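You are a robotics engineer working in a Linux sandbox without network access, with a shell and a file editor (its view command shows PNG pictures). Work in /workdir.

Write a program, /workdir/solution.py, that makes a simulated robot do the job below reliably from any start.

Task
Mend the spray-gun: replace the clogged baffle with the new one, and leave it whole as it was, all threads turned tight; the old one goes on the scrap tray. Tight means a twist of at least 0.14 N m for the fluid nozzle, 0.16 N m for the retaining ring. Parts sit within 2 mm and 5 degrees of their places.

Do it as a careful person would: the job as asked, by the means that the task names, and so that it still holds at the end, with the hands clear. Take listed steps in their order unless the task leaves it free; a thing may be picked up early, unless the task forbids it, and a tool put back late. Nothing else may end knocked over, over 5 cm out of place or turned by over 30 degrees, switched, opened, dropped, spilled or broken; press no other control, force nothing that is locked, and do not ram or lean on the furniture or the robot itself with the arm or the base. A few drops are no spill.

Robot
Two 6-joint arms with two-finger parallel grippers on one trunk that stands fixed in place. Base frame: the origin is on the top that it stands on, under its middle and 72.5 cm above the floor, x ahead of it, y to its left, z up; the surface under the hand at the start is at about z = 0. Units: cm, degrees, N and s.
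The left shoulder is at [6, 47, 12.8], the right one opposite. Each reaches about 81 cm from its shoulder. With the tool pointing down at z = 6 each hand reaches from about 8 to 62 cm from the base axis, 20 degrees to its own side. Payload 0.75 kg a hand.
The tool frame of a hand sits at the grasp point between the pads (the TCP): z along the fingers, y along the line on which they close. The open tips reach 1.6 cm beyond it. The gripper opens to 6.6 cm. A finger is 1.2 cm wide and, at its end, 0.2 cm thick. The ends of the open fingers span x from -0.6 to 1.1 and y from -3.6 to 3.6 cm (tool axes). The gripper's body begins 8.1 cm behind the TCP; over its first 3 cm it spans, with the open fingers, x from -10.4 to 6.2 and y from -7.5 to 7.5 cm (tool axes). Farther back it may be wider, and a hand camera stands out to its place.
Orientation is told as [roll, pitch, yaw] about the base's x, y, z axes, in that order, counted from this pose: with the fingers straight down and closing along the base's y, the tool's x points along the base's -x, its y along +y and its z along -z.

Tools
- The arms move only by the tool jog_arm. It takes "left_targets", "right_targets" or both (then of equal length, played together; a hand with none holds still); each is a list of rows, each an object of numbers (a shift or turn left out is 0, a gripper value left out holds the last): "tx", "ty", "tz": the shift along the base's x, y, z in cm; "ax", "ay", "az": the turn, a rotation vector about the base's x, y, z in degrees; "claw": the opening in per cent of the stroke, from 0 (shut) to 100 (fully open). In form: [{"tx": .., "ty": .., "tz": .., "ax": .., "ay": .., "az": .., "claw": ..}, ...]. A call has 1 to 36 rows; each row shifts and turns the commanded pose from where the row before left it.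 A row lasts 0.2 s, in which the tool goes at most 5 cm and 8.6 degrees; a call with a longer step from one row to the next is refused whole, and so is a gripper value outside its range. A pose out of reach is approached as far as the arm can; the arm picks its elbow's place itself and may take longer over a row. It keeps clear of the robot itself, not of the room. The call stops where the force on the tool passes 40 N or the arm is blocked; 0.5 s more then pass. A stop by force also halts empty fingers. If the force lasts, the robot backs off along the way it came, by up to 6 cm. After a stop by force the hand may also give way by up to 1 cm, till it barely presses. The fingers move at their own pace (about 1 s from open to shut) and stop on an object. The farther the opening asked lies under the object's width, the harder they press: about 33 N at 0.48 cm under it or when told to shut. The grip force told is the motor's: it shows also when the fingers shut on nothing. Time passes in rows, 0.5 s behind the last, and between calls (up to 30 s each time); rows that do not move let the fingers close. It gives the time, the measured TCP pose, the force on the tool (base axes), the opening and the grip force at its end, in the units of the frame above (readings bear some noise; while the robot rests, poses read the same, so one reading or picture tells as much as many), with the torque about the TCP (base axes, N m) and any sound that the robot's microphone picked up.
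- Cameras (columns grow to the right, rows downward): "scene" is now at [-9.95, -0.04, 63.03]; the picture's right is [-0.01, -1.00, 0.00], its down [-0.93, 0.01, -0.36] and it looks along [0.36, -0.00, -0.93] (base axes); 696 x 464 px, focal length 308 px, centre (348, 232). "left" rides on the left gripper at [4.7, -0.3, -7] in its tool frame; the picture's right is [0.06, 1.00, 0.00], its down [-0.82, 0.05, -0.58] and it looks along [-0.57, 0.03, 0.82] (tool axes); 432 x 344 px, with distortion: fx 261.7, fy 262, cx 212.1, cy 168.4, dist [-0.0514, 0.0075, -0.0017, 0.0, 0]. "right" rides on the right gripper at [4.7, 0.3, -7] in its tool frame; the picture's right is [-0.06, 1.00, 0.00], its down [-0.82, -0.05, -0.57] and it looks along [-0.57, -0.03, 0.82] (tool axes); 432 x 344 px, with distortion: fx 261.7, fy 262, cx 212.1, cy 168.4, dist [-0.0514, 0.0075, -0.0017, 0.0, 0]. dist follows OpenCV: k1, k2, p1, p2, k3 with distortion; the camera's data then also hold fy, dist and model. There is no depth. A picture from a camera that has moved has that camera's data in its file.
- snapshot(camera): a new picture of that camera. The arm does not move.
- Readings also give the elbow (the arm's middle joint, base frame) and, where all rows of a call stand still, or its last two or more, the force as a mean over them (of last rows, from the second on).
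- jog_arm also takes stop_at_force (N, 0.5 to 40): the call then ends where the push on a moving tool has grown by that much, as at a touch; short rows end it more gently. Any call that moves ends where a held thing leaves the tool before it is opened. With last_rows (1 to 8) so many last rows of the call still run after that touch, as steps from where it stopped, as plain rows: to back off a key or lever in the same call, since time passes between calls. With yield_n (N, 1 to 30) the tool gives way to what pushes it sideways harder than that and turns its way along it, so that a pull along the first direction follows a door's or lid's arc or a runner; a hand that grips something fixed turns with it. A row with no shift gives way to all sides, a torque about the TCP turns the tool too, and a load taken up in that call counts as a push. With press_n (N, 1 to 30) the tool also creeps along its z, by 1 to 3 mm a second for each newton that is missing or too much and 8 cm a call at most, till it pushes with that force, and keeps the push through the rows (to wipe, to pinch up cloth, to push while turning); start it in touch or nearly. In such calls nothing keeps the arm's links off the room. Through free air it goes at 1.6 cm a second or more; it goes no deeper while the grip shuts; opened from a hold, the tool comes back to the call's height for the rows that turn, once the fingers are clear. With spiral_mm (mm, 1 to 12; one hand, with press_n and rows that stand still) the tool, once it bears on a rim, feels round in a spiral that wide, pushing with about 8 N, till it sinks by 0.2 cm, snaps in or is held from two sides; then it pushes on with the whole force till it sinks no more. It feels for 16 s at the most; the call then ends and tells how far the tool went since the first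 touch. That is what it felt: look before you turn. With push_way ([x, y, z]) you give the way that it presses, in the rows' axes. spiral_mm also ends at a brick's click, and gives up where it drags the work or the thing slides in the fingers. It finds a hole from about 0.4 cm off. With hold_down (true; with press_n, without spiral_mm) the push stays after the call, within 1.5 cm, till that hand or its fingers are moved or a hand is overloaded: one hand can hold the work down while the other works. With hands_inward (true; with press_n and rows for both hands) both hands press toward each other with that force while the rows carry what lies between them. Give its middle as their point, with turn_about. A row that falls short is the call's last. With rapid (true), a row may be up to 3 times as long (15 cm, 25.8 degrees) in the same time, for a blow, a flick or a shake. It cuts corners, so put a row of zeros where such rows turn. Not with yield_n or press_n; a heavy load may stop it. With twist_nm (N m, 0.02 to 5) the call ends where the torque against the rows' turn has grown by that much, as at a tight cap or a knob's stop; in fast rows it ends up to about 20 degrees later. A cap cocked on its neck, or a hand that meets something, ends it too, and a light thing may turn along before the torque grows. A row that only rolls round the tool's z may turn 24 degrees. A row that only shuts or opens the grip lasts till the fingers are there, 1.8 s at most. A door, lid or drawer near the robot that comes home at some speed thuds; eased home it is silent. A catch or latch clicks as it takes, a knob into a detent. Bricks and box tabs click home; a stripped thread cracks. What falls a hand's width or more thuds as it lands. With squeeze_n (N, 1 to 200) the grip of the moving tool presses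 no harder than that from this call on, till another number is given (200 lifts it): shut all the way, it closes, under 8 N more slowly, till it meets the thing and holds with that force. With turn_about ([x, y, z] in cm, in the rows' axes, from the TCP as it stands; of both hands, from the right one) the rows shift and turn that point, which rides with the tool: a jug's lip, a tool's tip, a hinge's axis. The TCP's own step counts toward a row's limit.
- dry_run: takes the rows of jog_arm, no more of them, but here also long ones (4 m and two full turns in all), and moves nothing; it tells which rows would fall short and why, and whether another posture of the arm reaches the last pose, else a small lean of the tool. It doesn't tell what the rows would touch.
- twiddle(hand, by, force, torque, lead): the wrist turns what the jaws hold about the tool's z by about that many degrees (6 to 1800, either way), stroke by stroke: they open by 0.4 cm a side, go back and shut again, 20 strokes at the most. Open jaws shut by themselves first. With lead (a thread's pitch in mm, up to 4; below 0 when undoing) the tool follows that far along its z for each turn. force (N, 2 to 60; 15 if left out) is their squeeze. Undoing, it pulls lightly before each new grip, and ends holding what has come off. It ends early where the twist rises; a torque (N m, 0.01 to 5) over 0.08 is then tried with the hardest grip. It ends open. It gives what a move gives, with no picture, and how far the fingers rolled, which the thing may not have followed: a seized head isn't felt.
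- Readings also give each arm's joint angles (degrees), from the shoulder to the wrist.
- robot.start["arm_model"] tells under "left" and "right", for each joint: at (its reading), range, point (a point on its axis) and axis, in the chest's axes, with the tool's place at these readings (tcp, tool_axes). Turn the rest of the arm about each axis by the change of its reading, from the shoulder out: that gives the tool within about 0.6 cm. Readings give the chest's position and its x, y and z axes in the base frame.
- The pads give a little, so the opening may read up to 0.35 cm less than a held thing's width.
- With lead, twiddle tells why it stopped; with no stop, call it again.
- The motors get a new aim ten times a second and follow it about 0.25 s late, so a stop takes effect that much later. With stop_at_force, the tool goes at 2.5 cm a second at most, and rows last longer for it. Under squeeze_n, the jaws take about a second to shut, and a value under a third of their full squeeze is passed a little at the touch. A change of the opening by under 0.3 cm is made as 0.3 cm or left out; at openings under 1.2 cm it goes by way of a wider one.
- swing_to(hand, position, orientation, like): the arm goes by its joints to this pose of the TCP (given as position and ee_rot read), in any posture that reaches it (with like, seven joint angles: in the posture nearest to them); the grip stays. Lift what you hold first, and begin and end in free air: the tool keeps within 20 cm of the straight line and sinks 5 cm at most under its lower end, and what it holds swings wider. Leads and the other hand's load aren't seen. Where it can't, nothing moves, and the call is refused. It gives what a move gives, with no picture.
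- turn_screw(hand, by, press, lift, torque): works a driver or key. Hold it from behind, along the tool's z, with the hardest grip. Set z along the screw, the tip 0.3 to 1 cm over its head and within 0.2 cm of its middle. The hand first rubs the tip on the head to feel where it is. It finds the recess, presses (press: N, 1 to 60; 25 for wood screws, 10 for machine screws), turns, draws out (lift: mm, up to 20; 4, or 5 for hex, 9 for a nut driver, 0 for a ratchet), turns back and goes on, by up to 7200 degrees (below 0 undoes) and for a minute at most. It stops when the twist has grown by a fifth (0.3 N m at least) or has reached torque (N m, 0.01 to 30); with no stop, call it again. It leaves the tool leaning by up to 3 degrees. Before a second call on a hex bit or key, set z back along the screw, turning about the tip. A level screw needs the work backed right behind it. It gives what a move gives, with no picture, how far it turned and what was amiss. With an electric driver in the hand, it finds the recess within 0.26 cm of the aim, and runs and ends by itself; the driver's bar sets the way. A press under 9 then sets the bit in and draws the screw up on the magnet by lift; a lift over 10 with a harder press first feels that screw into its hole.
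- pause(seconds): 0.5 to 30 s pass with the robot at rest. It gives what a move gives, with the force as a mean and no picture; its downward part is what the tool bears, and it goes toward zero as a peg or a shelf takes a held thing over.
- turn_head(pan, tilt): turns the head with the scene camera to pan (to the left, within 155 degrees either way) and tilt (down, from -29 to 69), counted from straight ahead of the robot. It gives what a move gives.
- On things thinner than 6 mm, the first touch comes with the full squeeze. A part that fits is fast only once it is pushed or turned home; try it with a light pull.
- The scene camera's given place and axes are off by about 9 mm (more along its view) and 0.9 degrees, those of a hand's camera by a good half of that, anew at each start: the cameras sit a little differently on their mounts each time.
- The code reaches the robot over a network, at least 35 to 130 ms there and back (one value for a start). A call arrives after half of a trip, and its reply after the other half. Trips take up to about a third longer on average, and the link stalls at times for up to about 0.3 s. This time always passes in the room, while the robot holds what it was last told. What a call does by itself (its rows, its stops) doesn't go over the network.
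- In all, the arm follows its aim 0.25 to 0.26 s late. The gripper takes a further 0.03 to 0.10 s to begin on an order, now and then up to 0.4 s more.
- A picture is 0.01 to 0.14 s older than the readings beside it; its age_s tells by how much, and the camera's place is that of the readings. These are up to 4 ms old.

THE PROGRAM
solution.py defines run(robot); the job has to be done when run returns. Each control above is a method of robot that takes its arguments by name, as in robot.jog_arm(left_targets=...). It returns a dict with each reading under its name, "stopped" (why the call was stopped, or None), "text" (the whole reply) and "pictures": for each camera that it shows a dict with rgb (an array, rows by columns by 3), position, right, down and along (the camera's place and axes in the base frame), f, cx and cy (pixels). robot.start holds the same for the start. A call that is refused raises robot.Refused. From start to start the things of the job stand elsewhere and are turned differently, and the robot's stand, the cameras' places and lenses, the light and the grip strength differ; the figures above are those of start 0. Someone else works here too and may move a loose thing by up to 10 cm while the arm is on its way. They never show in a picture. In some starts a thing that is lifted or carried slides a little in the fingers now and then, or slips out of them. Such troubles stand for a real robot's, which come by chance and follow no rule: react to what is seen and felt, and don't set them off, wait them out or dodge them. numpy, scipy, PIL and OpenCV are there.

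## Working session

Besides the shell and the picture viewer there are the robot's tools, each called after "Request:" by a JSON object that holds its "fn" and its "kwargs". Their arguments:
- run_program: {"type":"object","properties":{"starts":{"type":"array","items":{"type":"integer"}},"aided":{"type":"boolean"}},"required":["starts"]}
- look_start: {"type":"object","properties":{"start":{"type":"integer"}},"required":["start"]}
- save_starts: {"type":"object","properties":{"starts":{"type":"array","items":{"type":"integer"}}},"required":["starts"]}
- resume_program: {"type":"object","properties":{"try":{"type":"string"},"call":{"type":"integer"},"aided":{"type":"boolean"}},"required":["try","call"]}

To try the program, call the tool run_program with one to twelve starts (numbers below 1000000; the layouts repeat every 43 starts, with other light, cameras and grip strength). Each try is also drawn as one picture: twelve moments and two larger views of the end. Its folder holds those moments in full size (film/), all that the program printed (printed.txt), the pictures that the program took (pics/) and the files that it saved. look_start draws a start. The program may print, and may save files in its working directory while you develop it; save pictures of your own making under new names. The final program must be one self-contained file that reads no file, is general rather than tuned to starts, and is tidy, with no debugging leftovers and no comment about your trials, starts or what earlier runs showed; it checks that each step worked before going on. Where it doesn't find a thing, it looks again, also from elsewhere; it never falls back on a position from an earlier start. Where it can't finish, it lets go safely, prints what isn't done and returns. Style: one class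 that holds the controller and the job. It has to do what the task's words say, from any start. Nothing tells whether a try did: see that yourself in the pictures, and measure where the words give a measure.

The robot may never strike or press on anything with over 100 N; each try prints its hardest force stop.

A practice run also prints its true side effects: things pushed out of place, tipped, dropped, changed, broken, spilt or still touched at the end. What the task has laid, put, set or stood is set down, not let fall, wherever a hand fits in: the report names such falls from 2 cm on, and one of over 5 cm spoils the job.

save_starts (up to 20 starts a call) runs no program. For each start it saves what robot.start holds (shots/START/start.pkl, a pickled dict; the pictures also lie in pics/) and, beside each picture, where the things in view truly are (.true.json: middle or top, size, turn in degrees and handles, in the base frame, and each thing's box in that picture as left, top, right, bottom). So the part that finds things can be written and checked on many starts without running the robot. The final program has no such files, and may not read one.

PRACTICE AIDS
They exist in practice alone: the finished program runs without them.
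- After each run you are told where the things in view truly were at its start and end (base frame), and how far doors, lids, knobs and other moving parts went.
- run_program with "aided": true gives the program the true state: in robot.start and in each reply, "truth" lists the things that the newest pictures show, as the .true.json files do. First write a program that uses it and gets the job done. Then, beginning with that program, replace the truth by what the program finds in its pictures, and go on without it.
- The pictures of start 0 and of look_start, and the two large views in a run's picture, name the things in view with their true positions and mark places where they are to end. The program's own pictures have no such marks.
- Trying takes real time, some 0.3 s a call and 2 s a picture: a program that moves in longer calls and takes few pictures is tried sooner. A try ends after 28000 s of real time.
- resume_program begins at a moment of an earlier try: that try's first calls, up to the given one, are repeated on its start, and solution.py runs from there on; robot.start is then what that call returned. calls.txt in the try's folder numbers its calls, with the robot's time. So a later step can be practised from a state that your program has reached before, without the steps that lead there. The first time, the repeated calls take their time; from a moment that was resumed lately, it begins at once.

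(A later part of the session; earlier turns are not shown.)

```bash
cd /workdir; cat job.py
```

```text
    def calibrate_mount(self, arm):
        """Finds how the camera sits on the hand from the fingertips in its picture."""
        view = self.look(arm)
        view.blocked[:] = 0
        tips = self.fingers(self.opening(arm), False)
        ends = [(np.vstack([X[3:] + (0, 0, 0.5), X[3:] - (0, 0, 1)]), None) for X in tips]
        x, score, _ = self.fit(view, [(X, DARK) for X in tips] + ends, inv(arm.given_mount), np.eye(6) * 0.5 ** 2, 10)
        if score > 0.8:
            arm.mount = inv(self.step(x)) @ arm.given_mount
        return score > 0.8

    def sight(self, arm, view, least=0.4):
        """Finds the gun in a hand's picture and improves that arm's calibration by it."""
        def pose_at(cal):
            return inv(self.tool(arm, view.q, cal) @ arm.mount) @ self.gun_place

        here = self.tool(arm, view.q)[:3, 3]
        keep = np.r_[np.ones(12), np.full(6, np.exp(-(norm(here - arm.seen_at) / 25) ** 1.5))]
        arm.cal, arm.seen_at = arm.cal * keep, here
        arm.cov = arm.cov * np.outer(keep, keep) + np.diag((1 - keep ** 2) * np.r_[np.zeros(12), SLACK ** 2])
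        pose = pose_at(arm.cal)
        H = np.array([self.unstep(inv(pose) @ pose_at(arm.cal + 0.01 * e)) / 0.01 for e in np.eye(18)]).T
        cov = H @ arm.cov @ H.T + H[:, 12:] @ np.diag(JITTER ** 2) @ H[:, 12:].T
        x, score, information = self.fit(view, self.gun(), pose, cov, 12 if np.trace(cov[:3, :3]) > 1 else 3)
        if score < least:
            return False
        gain = arm.cov @ H.T @ inv(cov)
        arm.cal = arm.cal + gain @ x
        arm.cov = arm.cov - gain @ (cov - inv(inv(cov) + information / 2)) @ gain.T
        view.pose = self.tool(arm, view.q) @ arm.mount
        return True

    def measure(self, view, solids, place, spread, count=5):
        """The pose of a thing that is known to about this spread along and about its own axes, and how well it fits."""
        x, score, _ = self.fit(view, solids, inv(view.pose) @ place, np.diag(np.square(spread, dtype=float)), count)
        return place @ self.step(x), score

    def check_hold(self, arm):
        """Takes a picture and measures in it how the held part sits between the fingers."""
        view, solids = self.look(arm), self.shape(arm.held)
        self.check_grip(arm)
        axes = np.kron(np.eye(2), arm.hold[:3, :3])
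        pose, results = inv(arm.mount) @ arm.hold, []
        for doubt, spread in ((0, (0.15, 0.04, 0.12, 0.5, 0.8, 8)), (0.08, (0.4, 0.08, 0.4, 1, 7, 12))):
            x, score, _ = self.fit(view, solids, pose, axes.T @ np.diag(np.square(spread)) @ axes, 3)
            results.append((score - doubt, x))
        score, x = max(results, key=lambda r: r[0])
        if score > 0.4:
            arm.hold = arm.hold @ self.step(x)
        self.block(view, [X for X, _ in self.placed(inv(arm.mount) @ arm.hold, solids)], 7)
        return view

    def check_grip(self, arm):
        if not -0.45 < self.opening(arm) - PARTS[arm.held].width < 0.15:
            raise RuntimeError("the %s isn't between the fingers" % arm.held)

    # the table
    def plan(self, view, z):
        """The picture's colours as seen from above on the level z; zero where it doesn't show that level."""
        X = self.apply(inv(view.pose) @ self.world, TABLE + (0, 0, z))
        at = self.project(view, X).astype(np.float32)
        image = cv2.remap(view.image, at, None, cv2.INTER_LINEAR)
        image[..., 0] = np.maximum(image[..., 0], 0.4)
        image[..., 1:] /= image[..., :1] + 0.02
        return image * (cv2.remap(1 - view.blocked, at, None, cv2.INTER_NEAREST) * (X[..., 2] > 1))[..., None]

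    def patches(self, mask, least):
        """The points of each patch of a plan that covers so many square centimetres, the largest first."""
        count, labels, sizes, _ = cv2.connectedComponentsWithStats(mask.astype(np.uint8))
        order = sorted(range(1, count), key=lambda i: -sizes[i, 4])
        return [self.apply(self.world, TABLE[labels == i]) for i in order if sizes[i, 4] > 16 * least]

    def scene(self):
        view = self.view(self.call("snapshot", camera="scene")["pictures"]["scene"])
        view.pose = self.world @ view.given @ self.scene_error
        for arm in (self.left, self.right):
            T, _, points = self.forward(arm, self.joints(arm))
            cube = self.box(*[(-4, 4)] * 3)
            links = [np.vstack([points[i] + cube, points[j] + cube]) for i, j in ((0, 2), (2, 4))]
            links += [self.apply(T, X) for X in self.fingers(STROKE) + [self.box((-7, 7), (-8, 8), (-7, -21))]]
            self.block(view, [self.apply(inv(view.given), X) for X in links])
        return view

    def find_gun(self, view):
        """Puts the origin of all places under the gun's axis. Its handle is the purple thing."""
        top, found = self.plan(view, 7), []
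        for X in self.patches((top[..., 1] > 0.15) & (top[..., 1] < 0.6) & (top[..., 2] < -0.15), 5)[:4]:
            along = np.linalg.svd(X - X.mean(axis=0), full_matrices=False)[2][0]
            for way in (along, -along):
                guess = self.rigid(X.mean(axis=0) + 7 * way, (0, 0, np.degrees(np.arctan2(-way[0], way[1]))))
                found.append(self.measure(view, self.gun(), guess, (1, 1.5, 0.7, 0.7, 0.7, 5), 8))
        place, score = max(found, key=lambda f: f[1], default=(None, 0))
        if score < 0.65:
            return False
        eye, foot = view.pose[:3, 3], place[:3, 3]
        self.world = self.rigid(-(eye + (foot - eye) * eye[2] / (eye[2] - foot[2])))
        self.gun_place = self.rigid(turn=(0, 0, self.yaw_of(place)))
        view.pose = self.gun_place @ inv(place) @ view.pose
        self.scene_error = inv(self.world @ view.given) @ view.pose
        return True

    def find_leaflet(self, view):
        """Its foot is the straight front edge of the large pale patch."""
        top = self.plan(view, 0)
        pale = (top[..., 0] > 0.68) & (top[..., 1] + top[..., 2] < 0.27)
        for X in self.patches(cv2.morphologyEx(pale.astype(np.uint8), cv2.MORPH_OPEN, np.ones((3, 3))), 150)[:1]:
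            options = []
            for yaw in range(-50, 51):
                Y = self.apply(self.rigid(turn=(0, 0, -yaw)), X)
                front = np.sort(Y[:, 0])[30]
                foot = Y[np.abs(Y[:, 0] - front - 0.4) < 0.6, 1]
                options.append((len(foot), yaw, front, np.percentile(foot, (1, 99)).mean()))
            _, yaw, front, middle = max(options)
            self.leaflet = self.rigid(turn=(0, 0, yaw)) @ self.rigid((front, middle, 0))

    def find_tray(self, view):
        top, found = self.plan(view, 1.5), []
        solids = [(np.vstack([self.box((-6.5, 6.5), (-5, 5), (2.8,)), self.box((-6.2, 6.2), (-4.7, 4.7), (0,))]), RED)]
        for X in self.patches((top[..., 1] > 0.6) & (top[..., 2] < 0.3), 25)[:1]:
            centre, _, yaw = cv2.minAreaRect(X[:, :2].astype(np.float32))
            found = [self.measure(view, solids, self.rigid((*centre, 0), (0, 0, yaw + turn)), (1.5, 1.5, 0.2, 0.5, 0.5, 6))
                     for turn in (0, 90)]
        place, score = max(found, key=lambda f: f[1], default=(None, 0))
        if score > 0.5:
            self.tray = place
        return score > 0.5

    def hide_fixtures(self, view):
        solids = [X for X, _ in self.placed(self.gun_place, self.gun()[5:])]
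        if self.leaflet is not None:
            solids.append(self.apply(self.leaflet, np.array([(z / 2, y, z) for y in (-21, 21) for z in (0, 26.5)])))
        for X in solids:
            X = self.apply(inv(view.pose), X)
            if X[:, 2].min() > 1:
                self.block(view, [X], 2)

    def locate(self, view, name):
        """Where a part stands on the table, or None. Patches of its colour and size are tried against its shape."""
        part, found = PARTS[name], []
        top = self.plan(view, min(part.height, 0.4 * part.height + 0.6))
        like = np.exp(-0.5 * np.square((top - part.colour) / (0.16, 0.1, 0.13)).sum(axis=2))
        size = int(part.width * 3)
        inside = cv2.blur(like, (size, size))
        stands_out = inside - cv2.blur(like, (3 * size, 3 * size))
        X = self.apply(self.world, TABLE)
        for _ in range(5):
            peak = np.unravel_index(stands_out.argmax(), like.shape)
            if stands_out[peak] < 0.1:
                break
            stands_out[norm(X - X[peak], axis=2) < part.width] = 0
            for yaw in {CAP: (0, 45, 90, 135), NEW: (0, 22)}.get(name, (0,)):
                guess = self.rigid(X[peak], (0, 0, yaw))
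                place, score = self.measure(view, self.shape(name), guess, (0.5, 0.5, 0.25, 0.6, 0.6, 12), 4)
                found.append((score + 0.5 * inside[peak] if score > 0.42 else 0, place))
            if max(f[0] for f in found) > 0.9:
                break
        score, place = max(found, key=lambda f: f[0], default=(0, None))
        return self.rigid(place[:3, 3], (0, 0, self.yaw_of(place))) if score > 0.65 else None

    def survey(self):
        """Looks from the head where the loose things are now, and tells which of them it saw."""
        view, seen = self.scene(), []
        self.hide_fixtures(view)
        self.find_tray(view)
        for name in PARTS:
            place = None if name in self.fitted + [self.left.held, self.right.held] else self.locate(view, name)
            if place is not None:
                seen.append(name)
                if name not in self.lying or norm((place - self.lying[name])[:2, 3]) > 1.5:
                    place[2, 3] = 0
                    self.lying[name] = place
        return seen

    # room to move
    def hand_points(self, gap):
        X, share = self.fingers(gap)[0], np.linspace(0, 1, 4)[:, None, None]
        finger = (X[[0, 1, 2, 3, 3, 4, 4]] * share + X[[4, 3, 3, 6, 7, 5, 8]] * (1 - share)).reshape(-1, 3)
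        rail = self.box((-3.5, 0, 3.5), np.linspace(-7.5, 7.5, 7), (-8.1, -13))
        cameras = self.box((-10.4, -8, -5.5), (-3.2, 0, 3.2), (-8.1, -13)), self.box((3.5, 6.5), (-2.2, 0, 2.2), (-6.2, -10))
        return np.vstack([finger, finger * (1, -1, 1), rail, *cameras])

    def room(self, X, but=None):
        """For each set of points, about how far it keeps from all that stands on the table."""
        def post(foot, radius, top):
            return np.maximum(norm(X[..., :2] - foot[:2], axis=-1) - radius, X[..., 2] - top)

        def block(place, low, high):
            Y = self.apply(inv(place), X)
            return np.maximum(low - Y, Y - high).max(axis=-1)

        trunk = self.world[:3, 3]
        gaps = [post(np.zeros(3), 2.4, 17), post(trunk, 2.2, 70), post(trunk, 4.7, 3),
                block(self.gun_place, (-3.1, 0, 5), (1.2, 5.1, 9)), block(self.gun_place, (-3.8, -15.5, 0), (3.8, 0, 8.8)),
                block(self.gun_place, (-5, -13.6, -9), (5, 4.5, 0.7))]
        gaps += [post(trunk + arm.points[0], *size) for arm in (self.left, self.right) for size in ((11, 4), (9, 18))]
        gaps += [post(place[:3, 3], PARTS[name].width / 2, PARTS[name].height)
                 for name, place in self.lying.items() if name != but]
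        if self.tray is not None:
            gaps.append(block(self.tray, (-6.5, -5, -9), (6.5, 5, 2.8)))
        if self.leaflet is not None:
            gaps.append(block(self.leaflet @ self.rigid(turn=(0, 25, 0)), (0, -22, -30), (30, 22, 30)))
        return np.min(gaps, axis=0).min(axis=-1)

    def raised(self, T, by=0.0, least=-99.0):
        return self.moved(T, np.r_[0, 0, max(by, least - T[2, 3]), 0, 0, 0])

    def way_to(self, arm, goal):
        """The lowest way to a pose that keeps clear of things and is within reach."""
        X, here = self.hand_points(max(self.opening(arm), 5)), self.tool(arm)
        if arm.held:
            X = np.vstack([X, self.apply(arm.hold, self.shape(arm.held)[0][0][::4])])
        ways = []
        for first, last in ((0, 0), (10, 10), (OVERHEAD, 0), (0, OVERHEAD), (OVERHEAD, OVERHEAD), (27, 27)):
            poses = self.route(arm, [self.raised(here, least=first), self.raised(goal, least=last), goal])
            room = self.room(np.array([self.apply(T, X) for T in [here] + poses]))
            if self.joints_for(arm, poses) is not None:
                ways.append((min(0, room.min() + 0.3 - min(3, room[0], room[-1])), -len(ways), poses))
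                if ways[-1][0] == 0:
                    break
        return max(ways)[2] if ways and max(ways)[0] > -1 else None

    def travel(self, arm, goal, gap=None):
        poses = self.way_to(arm, goal)
        if poses is None:
            raise RuntimeError("there is no clear way")
        self.follow(arm, poses, gap)

    def retire(self, arm):
        self.travel(arm, self.world @ self.upright((25, 44 * arm.hand, 30), 0))

    def grasp(self, name, foot, yaw, lean=0):
        """The tool's pose with the part in the middle of the pads and the fingertips just over its foot."""
        sin, cos = np.sin(np.radians(lean)), np.cos(np.radians(lean))
        shift = 0.22 * cos - 1.2 * sin, 0, PARTS[name].grasp + TIP * (cos - 1) + max(1.1 * sin, -0.6 * sin)
        return self.rigid(foot, (0, 0, yaw)) @ self.upright(shift, 0, lean)

    def best_grasp(self, arm, name, foot):
        """The yaw and lean of a grasp on the table with room round it, as near to the usual one as may be."""
        X, options = self.hand_points(PARTS[name].width + 1.8), []
        for lean in (0, 15, -15, 30):
            for turn in range(-135, 166, 15):
                yaw = arm.hand * (turn - 90)
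                T = self.grasp(name, foot, yaw, lean)
                room = self.room(np.array([self.apply(self.raised(T, z), X) for z in (0, 3, 6, 9)]), name).min()
                if room > -0.2:
                    options.append((4 * max(0, 1.8 - room) + abs(turn) / 90 + abs(lean) / 8, yaw, lean))
        for _, yaw, lean in sorted(options):
            T = self.grasp(name, foot, yaw, lean)
            if self.joints_for(arm, self.route(arm, [self.raised(T, 9), T], 8)) is not None:
                return yaw, lean
        return None

    def free_spot(self, arm):
        """A place near the gun, and a yaw, at which the hand has room to set its part down."""
        name = arm.held
        spots = np.array([(x, y, 0) for x in range(-34, 25, 2) for y in range(-4, 36)], float)
        from_shoulder = norm((spots - self.apply(self.world, arm.points[0]))[:, :2], axis=1)
        fit = (from_shoulder > 20) & (from_shoulder < 50) & (spots[:, 0] - self.world[0, 3] > -10)
        spots, from_shoulder = spots[fit], from_shoulder[fit]
        cost = norm(spots, axis=1) + 1.5 * np.maximum(0, 27 - from_shoulder)
        for other, place in self.lying.items():
            cost += 4 * np.maximum(0, (11 if other == NEW else 8) - norm(spots - place[:3, 3], axis=1))
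        options = []
        for yaw in (-90, -135, -45, -180, 0):
            X = self.apply(self.grasp(name, (0, 0, 0), yaw), self.hand_points(PARTS[name].width + 1.8))
            room = self.room(spots[:, None] + np.vstack([X, self.lathe((3, 0), n=8)]))
            options += [(cost[i] + 8 * max(0, 3 - room[i]) + abs(yaw + 90) / 10, i, yaw) for i in np.flatnonzero(room > 1)]
        for _, i, yaw in sorted(options)[:40]:
            T = self.grasp(name, spots[i], yaw)
            if self.joints_for(arm, self.route(arm, [self.raised(T, 9), T], 8)) is not None:
                return spots[i], yaw
        raise RuntimeError("there is no room for the %s" % name)

    # handling
    def push(self, arm):
        return self.now[arm.name + "_ft_force"][2]

    def lower(self, arm, goal, step=0.2):
        """Sinks by small steps towards a pose; tells whether something bore the tool on the way."""
        z = self.tool(arm)[2, 3]
        while z > goal[2, 3] + 0.01:
            z = max(goal[2, 3], z - step)
            self.follow(arm, [self.raised(goal, z - goal[2, 3])], free=False)
            short = self.tool(arm)[2, 3] - z
            if self.push(arm) > 16 or short > 0.15 and self.push(arm) > 8 or short > 0.6:
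                return True
        return False

    def close_on(self, arm, name, place):
        arm.held, arm.hold = name, inv(self.tool(arm)) @ place
        self.grip(arm, 0)
        arm.hold[1, 3] = 0
        self.check_grip(arm)

    def let_go(self, arm):
        self.follow(arm, [self.tool(arm)], free=False, slack=True)
        gap, arm.held = PARTS[arm.held].width + 1.4, None
        self.grip(arm, gap)

    def sink_to(self, arm, T):
        if self.go(arm, T, pace=0.6, stop_at_force=18):
            raise RuntimeError("the fingers met something")

    def spot(self, arm, name):
        """Looks for a part from the hand; tells how far it is from where it was thought to be."""
        view = self.look(arm)
        self.hide_fixtures(view)
        place = self.locate(view, name)
        if place is None:
            raise RuntimeError("the %s isn't in view" % name)
        before, self.lying[name] = self.lying[name], place
        return norm((place - before)[:2, 3])

    def pick_up(self, arm, name):
        for _ in range(5):
            way = self.best_grasp(arm, name, self.lying[name][:3, 3])
            if way is None:
                raise RuntimeError("the %s can't be reached" % name)

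            def pose(z):
                return self.raised(self.grasp(name, self.lying[name][:3, 3], *way), z)

            self.travel(arm, pose(8), min(STROKE, PARTS[name].width + 1.8))
            if self.spot(arm, name) > 2:
                continue
            self.go(arm, pose(PARTS[name].height + 0.8), pace=1.5)
            if self.spot(arm, name) > 1:
                continue
            self.sink_to(arm, pose(0.15))
            if self.spot(arm, name) > 0.8:
                self.go(arm, self.raised(self.tool(arm), 6))
                continue
            self.trim(arm, pose(0), 0.08, 0.1, 0.7)
            self.close_on(arm, name, self.lying[name])
            del self.lying[name]
            self.go(arm, self.raised(self.tool(arm), 5), pace=1)
            self.check_hold(arm)
            return
        raise RuntimeError("the %s doesn't stay in its place" % name)

    def carrying(self, arm, foot, yaw):
        """The tool's pose at this yaw that has the held part upright on a point."""
        T = self.rigid(foot) @ inv(arm.hold)
        return self.rigid(foot, (0, 0, yaw - self.yaw_of(T))) @ inv(arm.hold)

    def set_down(self, arm, foot, yaw):
        name = arm.held
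        self.check_hold(arm)
        self.go(arm, self.carrying(arm, foot + (0, 0, 2), yaw), pace=1.5)
        self.check_hold(arm)
        self.sink_to(arm, self.carrying(arm, foot + (0, 0, 0.7), yaw))
        self.lower(arm, self.carrying(arm, foot - (0, 0, 1), yaw))
        self.check_grip(arm)
        place = self.tool(arm) @ arm.hold
        self.let_go(arm)
        self.lying[name] = self.rigid(place[:3, 3], (0, 0, self.yaw_of(place)))
        self.go(arm, self.raised(self.tool(arm), 7), pace=1.5)
        try: self.spot(arm, name)
        except RuntimeError: pass

    def park(self, arm):
        self.survey()
        foot, yaw = self.free_spot(arm)
        self.travel(arm, self.carrying(arm, foot + (0, 0, 6), yaw))
        self.set_down(arm, foot, yaw)

    # work on the gun
    def calibrate(self, arm, stations):
        for x, yaw, lean in stations:
            self.travel(arm, self.upright(x, yaw, lean))
            if not self.sight(arm, self.look(arm), 0.48):
                raise RuntimeError("the gun isn't where it was seen")

    def reach_for(self, arm, name, z, yaw, lean=0):
        def pose(by):
            return self.raised(self.grasp(name, (0, 0, z), yaw, lean), by)

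        self.travel(arm, self.raised(pose(0), least=20), PARTS[name].width + 1.5)
        self.sight(arm, self.look(arm))
        self.go(arm, pose(2.2), pace=1.5)
        self.sight(arm, self.look(arm))
        self.sink_to(arm, pose(0.15))
        self.trim(arm, pose(0), 0.08, 0.1, 0.7)
        self.close_on(arm, name, self.rigid((0, 0, z)) @ self.gun_place)

    def take_hold_again(self, arm, z, yaw):
        name = arm.held
        self.let_go(arm)
        start = self.yaw_of(self.tool(arm))
        self.follow(arm, [self.grasp(name, (0, 0, z), y) for y in np.linspace(start, yaw, int(abs(yaw - start) / 8) + 2)[1:]])
        self.trim(arm, self.grasp(name, (0, 0, z), yaw), 0.1, 0.12, 1)
        self.close_on(arm, name, self.rigid((0, 0, z)))

    def turn(self, arm, z, start, end, pace=7.5, **options):
        """Turns the held part about the gun's axis, following its thread."""
        yaws = np.linspace(start, end, int(np.ceil(abs(end - start) / pace)) + 1)[1:]
        poses = [self.grasp(arm.held, (0, 0, z + (y - start) / 360 * PARTS[arm.held].pitch), y) for y in yaws]
        stopped = self.follow(arm, poses, free=False, slack=True, **options)
        self.check_grip(arm)
        return stopped

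    def comes_free(self, arm):
        start = self.tool(arm)
        for rise in np.arange(0.2, 1.3, 0.2):
            self.follow(arm, [self.raised(start, rise)], free=False)
            risen = self.tool(arm)[2, 3] - start[2, 3]
            if self.push(arm) < -12:
                break
            if risen > 0.5:
                return True
        self.follow(arm, [start], free=False, slack=True)
        return False

    def take_off(self, arm, name, yaw=-90, lean=0):
        part = PARTS[name]
        self.reach_for(arm, name, part.seat, -100 if part.pitch else yaw, lean)
        for stroke in range(14 if part.pitch else 0):
            z = part.seat + min(stroke, 6) * part.pitch / 2
            if stroke:
                self.take_hold_again(arm, z, -100)
            self.turn(arm, z, -100, 80)
            if stroke >= 5 and self.comes_free(arm):
                break
        T = self.tool(arm)
        self.go(arm, self.raised(T, part.entry + 0.6 - (T @ arm.hold)[2, 3]), pace=0.4, free=False)
        self.fitted.remove(name)
        self.go(arm, self.raised(self.tool(arm), least=OVERHEAD), pace=1)
        self.check_hold(arm)

    def scrap(self):
        arm = self.right
        self.retire(self.left)
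        self.calibrate(arm, [((0, -15, 26), 80, 5), ((0, -10, 22), 80, 15)])
        lean = next(a for a in (10, 18, 26, 34) if self.joints_for(arm, self.route(arm, [self.upright((0, 1, 23), 80, a)])) is not None)
        self.calibrate(arm, [((0, -5, 21), 80, lean)])
        self.take_off(arm, OLD, 80, lean)
        self.survey()
        yaw = 60
        self.travel(arm, self.carrying(arm, self.tray[:3, 3] + (0, 0, 10), yaw))
        self.find_tray(self.check_hold(arm))
        self.set_down(arm, self.tray[:3, 3] + (0, 0, 0.3), yaw)
        self.retire(arm)

    def aim(self, arm, z, aside=(0, 0)):
        """The tool's pose that has the held part on the gun's axis, turned as it belongs."""
        T = self.carrying(arm, (*aside, z), -90)
        period = {CAP: 180, NEW: 45}.get(arm.held)
        off = (self.yaw_of(self.gun_place) - self.yaw_of(T @ arm.hold) + 10) % period - 10 if period else 0
        return self.carrying(arm, (*aside, z), off - 90)

    def put_on(self, arm):
        name, part = arm.held, PARTS[arm.held]
        rest = part.seat + 3 * part.pitch
        self.travel(arm, self.raised(self.aim(arm, 0), least=OVERHEAD))
        self.sight(arm, self.check_hold(arm))
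        self.go(arm, self.aim(arm, 17.3 if name == RING else part.entry + 1.5), pace=1.5)
        self.sight(arm, self.check_hold(arm))
        if name == RING:
            self.trim(arm, self.aim(arm, 17.1), 0.1, 0.15, 0.7)
        self.sink_to(arm, self.aim(arm, part.entry + 0.4))
        self.sight(arm, self.check_hold(arm))
        for attempt in range(14):
            aside = 0.022 * np.sqrt(2 * attempt) * np.array([np.cos(2.4 * attempt), np.sin(2.4 * attempt)])
            self.trim(arm, self.aim(arm, part.entry + 0.18, aside), 0.03, 0.08, 0.6)
            self.dip(arm, 0.4)
            self.lower(arm, self.aim(arm, rest - 0.6, (self.tool(arm) @ arm.hold)[:2, 3]))
            z = (self.tool(arm) @ arm.hold)[2, 3]
            if z < rest + 0.22:
                return z
            self.go(arm, self.aim(arm, part.entry + 0.35), pace=0.4, free=False)
            self.sight(arm, self.check_hold(arm))
        raise RuntimeError("the %s doesn't go on" % name)

    def dip(self, arm, by):
        """Sinks by the shoulder alone, which at the gun's height adds no sideways drift."""
        q = self.joints(arm)
        q[1] -= by / self.forward(arm, q)[1][2, 1]
        self.drive(arm, [q], free=False)

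    def begin(self):
        for arm in (self.left, self.right):
            self.go(arm, self.upright((25, 44 * arm.hand, 32), 0), gap=STROKE)
        self.call("turn_head", pan=0, tilt=69)
        view = self.scene()
        if not self.find_gun(view):
            raise RuntimeError("the gun wasn't found")
        self.find_leaflet(view)
        self.survey()
        for arm in (self.left, self.right):
            self.calibrate_mount(arm)
        self.calibrate(self.left, [((0, 9, 27), -90, 0), ((0, 4, 22.5), -90, 0), ((-4, 0, 23), 0, 0), ((0, -3, 21.5), 80, 0),
                                   ((0, 2, 20.5), -90, 0)])
```

```bash
cd /workdir; cat dev.py x1.py dtools.py mk.py t6.py t7.py t8.py; ls; ls runs
```

```text
import pickle, time, traceback
np.set_printoptions(precision=2, suppress=True, linewidth=220)
LOG = open('log.txt', 'w')
def say(*a): print(*a, file=LOG, flush=True)
class Dev(SprayGunJob):
    def __init__(self, robot):
        self.log = []; self.views = []; self.tr = {t['name']: t for t in robot.start.get('truth', [])}; self.depth = 0; self.scores = []
        self.g = np.array(self.tr['air cap']['centre']) * (1, 1, 0) if 'air cap' in self.tr else np.zeros(3)
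        self.layout = min(LAYOUTS, key=lambda s: norm(np.array(LAYOUTS[s]) - self.tr['new baffle']['centre'][:2])) if 'new baffle' in self.tr else -1
        self.n0 = 0
        super().__init__(robot)
    def call(self, name, **k):
        o = super().call(name, **k)
        self.log.append((name, k, {a: b for a, b in o.items() if a != 'pictures'}))
        if o.get('truth'): self.tr = {t['name']: t for t in o['truth']}
        extra = {a: b for a, b in o.items() if not a.startswith(('left', 'right', 'chest', 'head', 'text', 'truth', 'pictures', 'time', 'stops so', 'stopped in')) and b}
        if extra: self.say('!', name, extra)
        return o
    def say(self, *a): say('%4d %6.1f' % (self.n0 + len(self.log), self.now['time_s']), '  ' * self.depth, *a)
    def keep(self, v, arm=None):
        self.views.append(v); v.n = len(self.log); v.truth = self.tr; v.fitted = list(self.fitted); v.arm = arm.name if arm else 'scene'; v.world = self.world
        v.lying = dict(self.lying)
        if arm: v.gap = self.opening(arm); v.tool = self.tool(arm, v.q); v.mount = arm.mount; v.held = arm.held; v.hold = arm.hold.copy(); v.cal = arm.cal.copy(); v.cov = arm.cov.copy()
        return v
    def look(self, arm): return self.keep(super().look(arm), arm)
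    def scene(self): return self.keep(super().scene())
    def fit(self, *a, **k):
        r = super().fit(*a, **k); self.scores.append(round(float(r[1]), 2)); return r
    def show(self, arm, tag=''):
        o = self.now; h = arm.name; T = self.tool(arm); R = T[:3, :3]
        self.say(tag, 'p', T[:3, 3], 'zax', np.degrees(R[:2, 2]), 'yaw %.1f' % self.yaw_of(T), 'F', o[h + '_ft_force'], 'Tz', o[h + '_torque'][2], 'gap', o[h + '_finger_gap'], o[h + '_grasp_force'])
    def true(self, n):
        t = self.tr.get(n)
        return 'true %s %.2f yaw %s tilt %s' % ((np.array(t['centre']) - self.g)[:2], t['foot_top_z'][0], t['yaw'], t['tilt']) if t else 'true ?'
    def sight(self, arm, view, *a):
        self.scores = []; p = self.tool(arm); r = super().sight(arm, view, *a)
        self.say('sight', len(self.views) - 1, r, self.scores, 'change', self.gap_between(p, self.tool(arm)), 'at', self.tool(arm)[:3, 3]); return r
    def check_hold(self, arm):
        self.scores = []; r = super().check_hold(arm); P = self.tool(arm) @ arm.hold
        self.say('hold', len(self.views) - 1, arm.held, self.scores, 'in hand', arm.hold[:3, 3], 'ax', np.degrees(arm.hold[:2, 2]), 'gap', self.opening(arm), 'est', P[:3, 3], 'yaw %.1f' % self.yaw_of(P), self.true(arm.held)); return r
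    def locate(self, view, name):
        self.scores = []; r = super().locate(view, name)
        self.say('locate', len(self.views) - 1, view.arm, name, sorted(self.scores)[::-1][:3], None if r is None else r[:3, 3], self.true(name)); return r
    def trim(self, arm, goal, *a):
        n = len(self.log); r = super().trim(arm, goal, *a)
        self.say('trim', r, len(self.log) - n, self.gap_between(goal, self.tool(arm))); return r
    def save(self):
        pickle.dump((self.log, [{k: v for k, v in vars(w).items() if k != 'image'} for w in self.views],
                     {k: v for k, v in vars(self).items() if k in ('world', 'left', 'right', 'g', 'gun_place', 'leaflet', 'tray')}), open('dev.pkl', 'wb'))
def traced(name, after=False):
    def f(self, *a, **k):
        arm = a[0] if a and isinstance(a[0], Record) and hasattr(a[0], 'axes') else None
        args = [x[:3, 3] if isinstance(x, np.ndarray) and x.shape == (4, 4) else x for x in a if not isinstance(x, Record)]
        if not after: self.say('>', name, *args)
        self.depth += not after; self.scores = []
        try: r = getattr(SprayGunJob, name)(self, *a, **k)
        finally: self.depth -= not after
        if after and arm: self.show(arm, '%s %s -> %s' % (name, ' '.join(str(np.round(x, 2)) if not isinstance(x, str) else x for x in args), r))
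        elif after: self.say(name, r, self.scores)
        return r
    setattr(Dev, name, f)
for n in 'pick_up set_down park take_off scrap put_on screw_on begin survey recover calibrate'.split():
    if hasattr(SprayGunJob, n): traced(n)
for n in 'close_on let_go sink_to lower turn comes_free dip calibrate_mount find_gun find_tray travel best_grasp free_spot'.split():
    if hasattr(SprayGunJob, n): traced(n, True)
def screw(J, arm, variant):
    name, part = arm.held, PARTS[arm.held]
    turned = 0
    def twist(): return J.now['left_torque'][2]
    def peek(): J.call('snapshot', camera='left'); J.say('     ', name, J.true(name), '| cap', J.true(CAP))
    for stroke in range(12):
        z = part.seat + max(0, 3 - turned / 360) * part.pitch
        J.take_hold_again(arm, z, 80); peek()
        if variant == 'twiddle' and turned > 800:
            J.let_go(arm); J.go(arm, J.rigid((0, 0, z), (0, 0, 0)) @ J.upright((0.05, 0, part.grasp), 0)); J.trim(arm, J.upright((0.05, 0, z + part.grasp), 0), .06, .1, .6)
            for k in range(3):
                o = J.call('twiddle', hand='left', by=400, torque=0.22, lead=10 * part.pitch); J.say(o['text'][:900]); J.show(arm, 'twiddled'); peek()
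                if 'torque' in o['text'][:300] or 'twist' in o['text'][:300]: break
            J.forget_lag(arm); J.grip(arm, part.width + 1.4); break
        stopped = J.turn(arm, z - 0.15, 80, -100, 7.5 if turned < 800 or variant == 'fast' else 3, twist_nm=0.1)
        yaw = J.yaw_of(J.tool(arm)); turned += 80 - yaw; J.say('turned', turned); peek()
        if stopped:
            goal = {'over': 2, 'mid': .5}.get(variant, .3)
            for k in range(40):
                if twist() > goal or yaw < -115: break
                J.turn(arm, z - .15 - (80 - yaw) / 360 * part.pitch, yaw, yaw - 1); yaw -= 1
                if k % 4 == 3: peek()
            peek()
            if twist() > .2: break
    if arm.held: J.let_go(arm)
    peek()
    J.go(arm, J.raised(J.tool(arm), least=OVERHEAD), pace=1)

def run(robot):
    J = Dev(robot); A = J.left
    variant = ['slow', 'fast', 'twiddle', 'mid', 'over'][J.layout % 5]
    say('layout', J.layout, variant, J.g)
    try:
        J.begin()
        for name in (RING, CAP, NOZZLE, SEAL):
            J.take_off(A, name); J.park(A)
        J.scrap()
        for name in (NEW, SEAL, NOZZLE, CAP, RING):
            J.survey(); J.pick_up(A, name); J.put_on(A)
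            if PARTS[name].pitch: screw(J, A, variant)
            else:
                J.let_go(A); J.go(A, J.raised(J.tool(A), least=OVERHEAD), pace=1)
            J.fitted.append(name)
            J.sight(A, J.look(A)); J.say('placed', name, J.true(name))
        J.retire(A)
        print('done')
    except Exception as e:
        say(traceback.format_exc()); print('failed', len(J.log), e)
    finally: J.save()
import pickle,sys,numpy as np,cv2,importlib
from types import SimpleNamespace as Record
from tools import load,truth,sheet,zoom,Image
from numpy.linalg import inv,norm
np.set_printoptions(precision=2,suppress=True,linewidth=220)
open('/workdir/full.py','w').write(open('/workdir/core.py').read()+'\n'+open('/workdir/job.py').read())
import full
from full import *
def job(s=0): return SprayGunJob(Record(start=load(s)))
def devlog(run):
    log,views,st=pickle.load(open(f'/workdir/runs/{run}/dev.pkl','rb'))
    V=[Record(**v) for v in views]
    for v in V: v.image=SprayGunJob.balanced(v.rgb)
    J=job(0)
    for k,x in st.items(): setattr(J,k,x)
    return J,V,log
def draw(J,v,solids=None,pose=None,box=None,z=2,flip=None,gam=.7,uv=None):
    im=cv2.resize((255*(v.rgb/255.)**gam).astype(np.uint8),None,fx=z,fy=z,interpolation=cv2.INTER_CUBIC)
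    if solids is not None: uv=J.project(v,J.apply(pose,J.outline(v,solids,pose,3,blocked=False)[:,:3]))
    for q in (uv if uv is not None else []): cv2.circle(im,tuple(int(a) for a in np.clip(((q+.5)*z-.5)*16,-1e6,1e6)),14,(0,255,0),-1,cv2.LINE_AA,4)
    if box: im=im[max(0,box[1])*z:box[3]*z,max(0,box[0])*z:box[2]*z]
    if flip or flip is None and v.arm!='scene': im=im[::-1,::-1]
    return np.ascontiguousarray(im)
def around(J,v,X,r):
    u=J.project(v,J.apply(inv(v.pose),np.array(X,float))).astype(int); return (u[0]-r,u[1]-r,u[0]+r,u[1]+r)
def tpose(J,v,name):
    t=v.truth[name]; c=np.array(t['centre'])-J.g; c[2]=t['foot_top_z'][0]
    return J.gun_place@J.rigid(c,(0,0,t['yaw']+90))
import sys
from tools import truth
src=open('core.py').read()+'\n'+open('job.py').read()
open('full.py','w').write(src)
L={s:truth(s)['new baffle']['centre'][:2] for s in range(20)}
open('solution.py','w').write(src+'\nLAYOUTS=%r\n'%L+open('dev.py').read()+''.join(open(f).read() for f in sys.argv[1:]))
from dtools import *
import time
open('full.py','w').write(open('core.py').read()+open('job.py').read())
import full
from full import *
ims=[]
for s in range(20):
    st=load(s);R=Record(start=st,snapshot=lambda camera:{'pictures':st['pictures']});J=SprayGunJob(R);t=truth(s);t0=time.time()
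    v=J.scene();ok=J.find_gun(v)
    J.find_leaflet(v);seen=J.survey()
    print(s,ok,'gun',-J.world[:2,3],'new',J.lying[NEW][:2,3],J.best_grasp(J.left,NEW,J.lying[NEW][:3,3]),end=' ')
    for n in(RING,CAP,NOZZLE,SEAL):
        J.left.held=n; p,y=J.free_spot(J.left); J.lying[n]=J.rigid(p); print(p[:2].astype(int),y,end=' ')
    for n in(NEW,SEAL,NOZZLE,CAP,RING):
        print(J.best_grasp(J.left,n,J.lying[n][:3,3]),end=''); P=J.lying.pop(n)
    print(' %.0fs'%(time.time()-t0))
from dtools import *
import glob,time
for run in sys.argv[1:]:
    J,V,log=devlog(run)
    sc=[];f=J.fit
    def fit(*a,**k):
        r=f(*a,**k);sc.append(round(float(r[1]),2));return r
    J.fit=fit
    for i,v in enumerate(V):
        if i<1 or v.arm!='scene' and (v.held or v.tool[2,3]>16 or norm(v.tool[:2,3])<3): continue
        J.fitted=v.fitted;J.lying=dict(v.lying)
        J.hide_fixtures(v)
        for n in PARTS:
            t=v.truth.get(n)
            if n in v.fitted or t and t['foot_top_z'][0]>1: continue
            if v.arm!='scene' and (not t or norm(tpose(J,v,n)[:2,3]-v.tool[:2,3])>8): continue
            sc.clear();P=J.locate(v,n)
            print(run,i,v.arm,n,sorted(sc)[::-1][:3],None if P is None else P[:3,3]-tpose(J,v,n)[:3,3] if t else ('FALSE',P[:3,3]),'' if t else 'unseen')
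from dtools import *
def state(run):
    J,V,log=devlog(run); J.lying=dict(V[-1].lying); J.fitted=V[-1].fitted
    J.now=[o for n,k,o in log if 'left_position' in o][-1]; return J,V,log
if __name__=='__main__':
  for s in (0,1,2,5,8,15,19):
    J,V,log=state('014_start%d'%s); arm=J.right if s==5 else J.left
    if s==0: goal=J.raised(J.grasp(CAP,(0,0,13.8),-90),least=20)
    elif s==5: goal=J.carrying(arm,J.tray[:3,3]+(0,0,10),60)
    else: foot,yaw=J.free_spot(arm); goal=J.carrying(arm,foot+(0,0,6),yaw)
    X,here=J.hand_points(max(J.opening(arm),5)),J.tool(arm)
    if arm.held: X=np.vstack([X,J.apply(arm.hold,J.shape(arm.held)[0][0][::4])])
    print(s,here[:3,3],J.yaw_of(here),goal[:3,3],J.yaw_of(goal),'trunk',J.world[:3,3])
    for first,last in ((0,0),(OVERHEAD,OVERHEAD),(27,27)):
        poses=J.route(arm,[J.raised(here,least=first),J.raised(goal,least=last),goal])
        room=J.room(np.array([J.apply(T,X) for T in [here]+poses])); k=room.argmin(); T=([here]+poses)[k]
        print('   ',first,J.joints_for(arm,poses) is not None,room[[0,-1]],room.min(),T[:3,3],J.yaw_of(T))
an1.py
an2.py
an3.py
an4.py
an5.py
an6.py
ba.py
base.py
core.py
core_old.py
core_v2.py
core_v3.py
dev.py
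dtools.py
e1.py
e2.py
e3.py
e4.py
fg.py
fitf.py
fitg.py
fitg2.py
fn.py
fp.py
full.py
job.py
job_v1.py
m0.py
mk.py
pics
runs
shots
solution.py
start0
t1.py
t2.py
t3.py
t4.py
t5.py
t6.py
t7.py
t8.py
tmp
tools.py
vis.py
x1.py
002_start1
003_start0
004_start0
005_start0
006_start0
007_start0
007_start1
007_start12
007_start4
008_start0
008_start1
008_start12
008_start4
009_start12
010_start1
011_start0
011_start1
011_start12
011_start6
012_start4
012_start6
013_start0
013_start1
013_start12
013_start4
014_start0
014_start1
014_start13
014_start15
014_start19
014_start2
014_start3
014_start4
014_start5
014_start6
014_start7
014_start8
```

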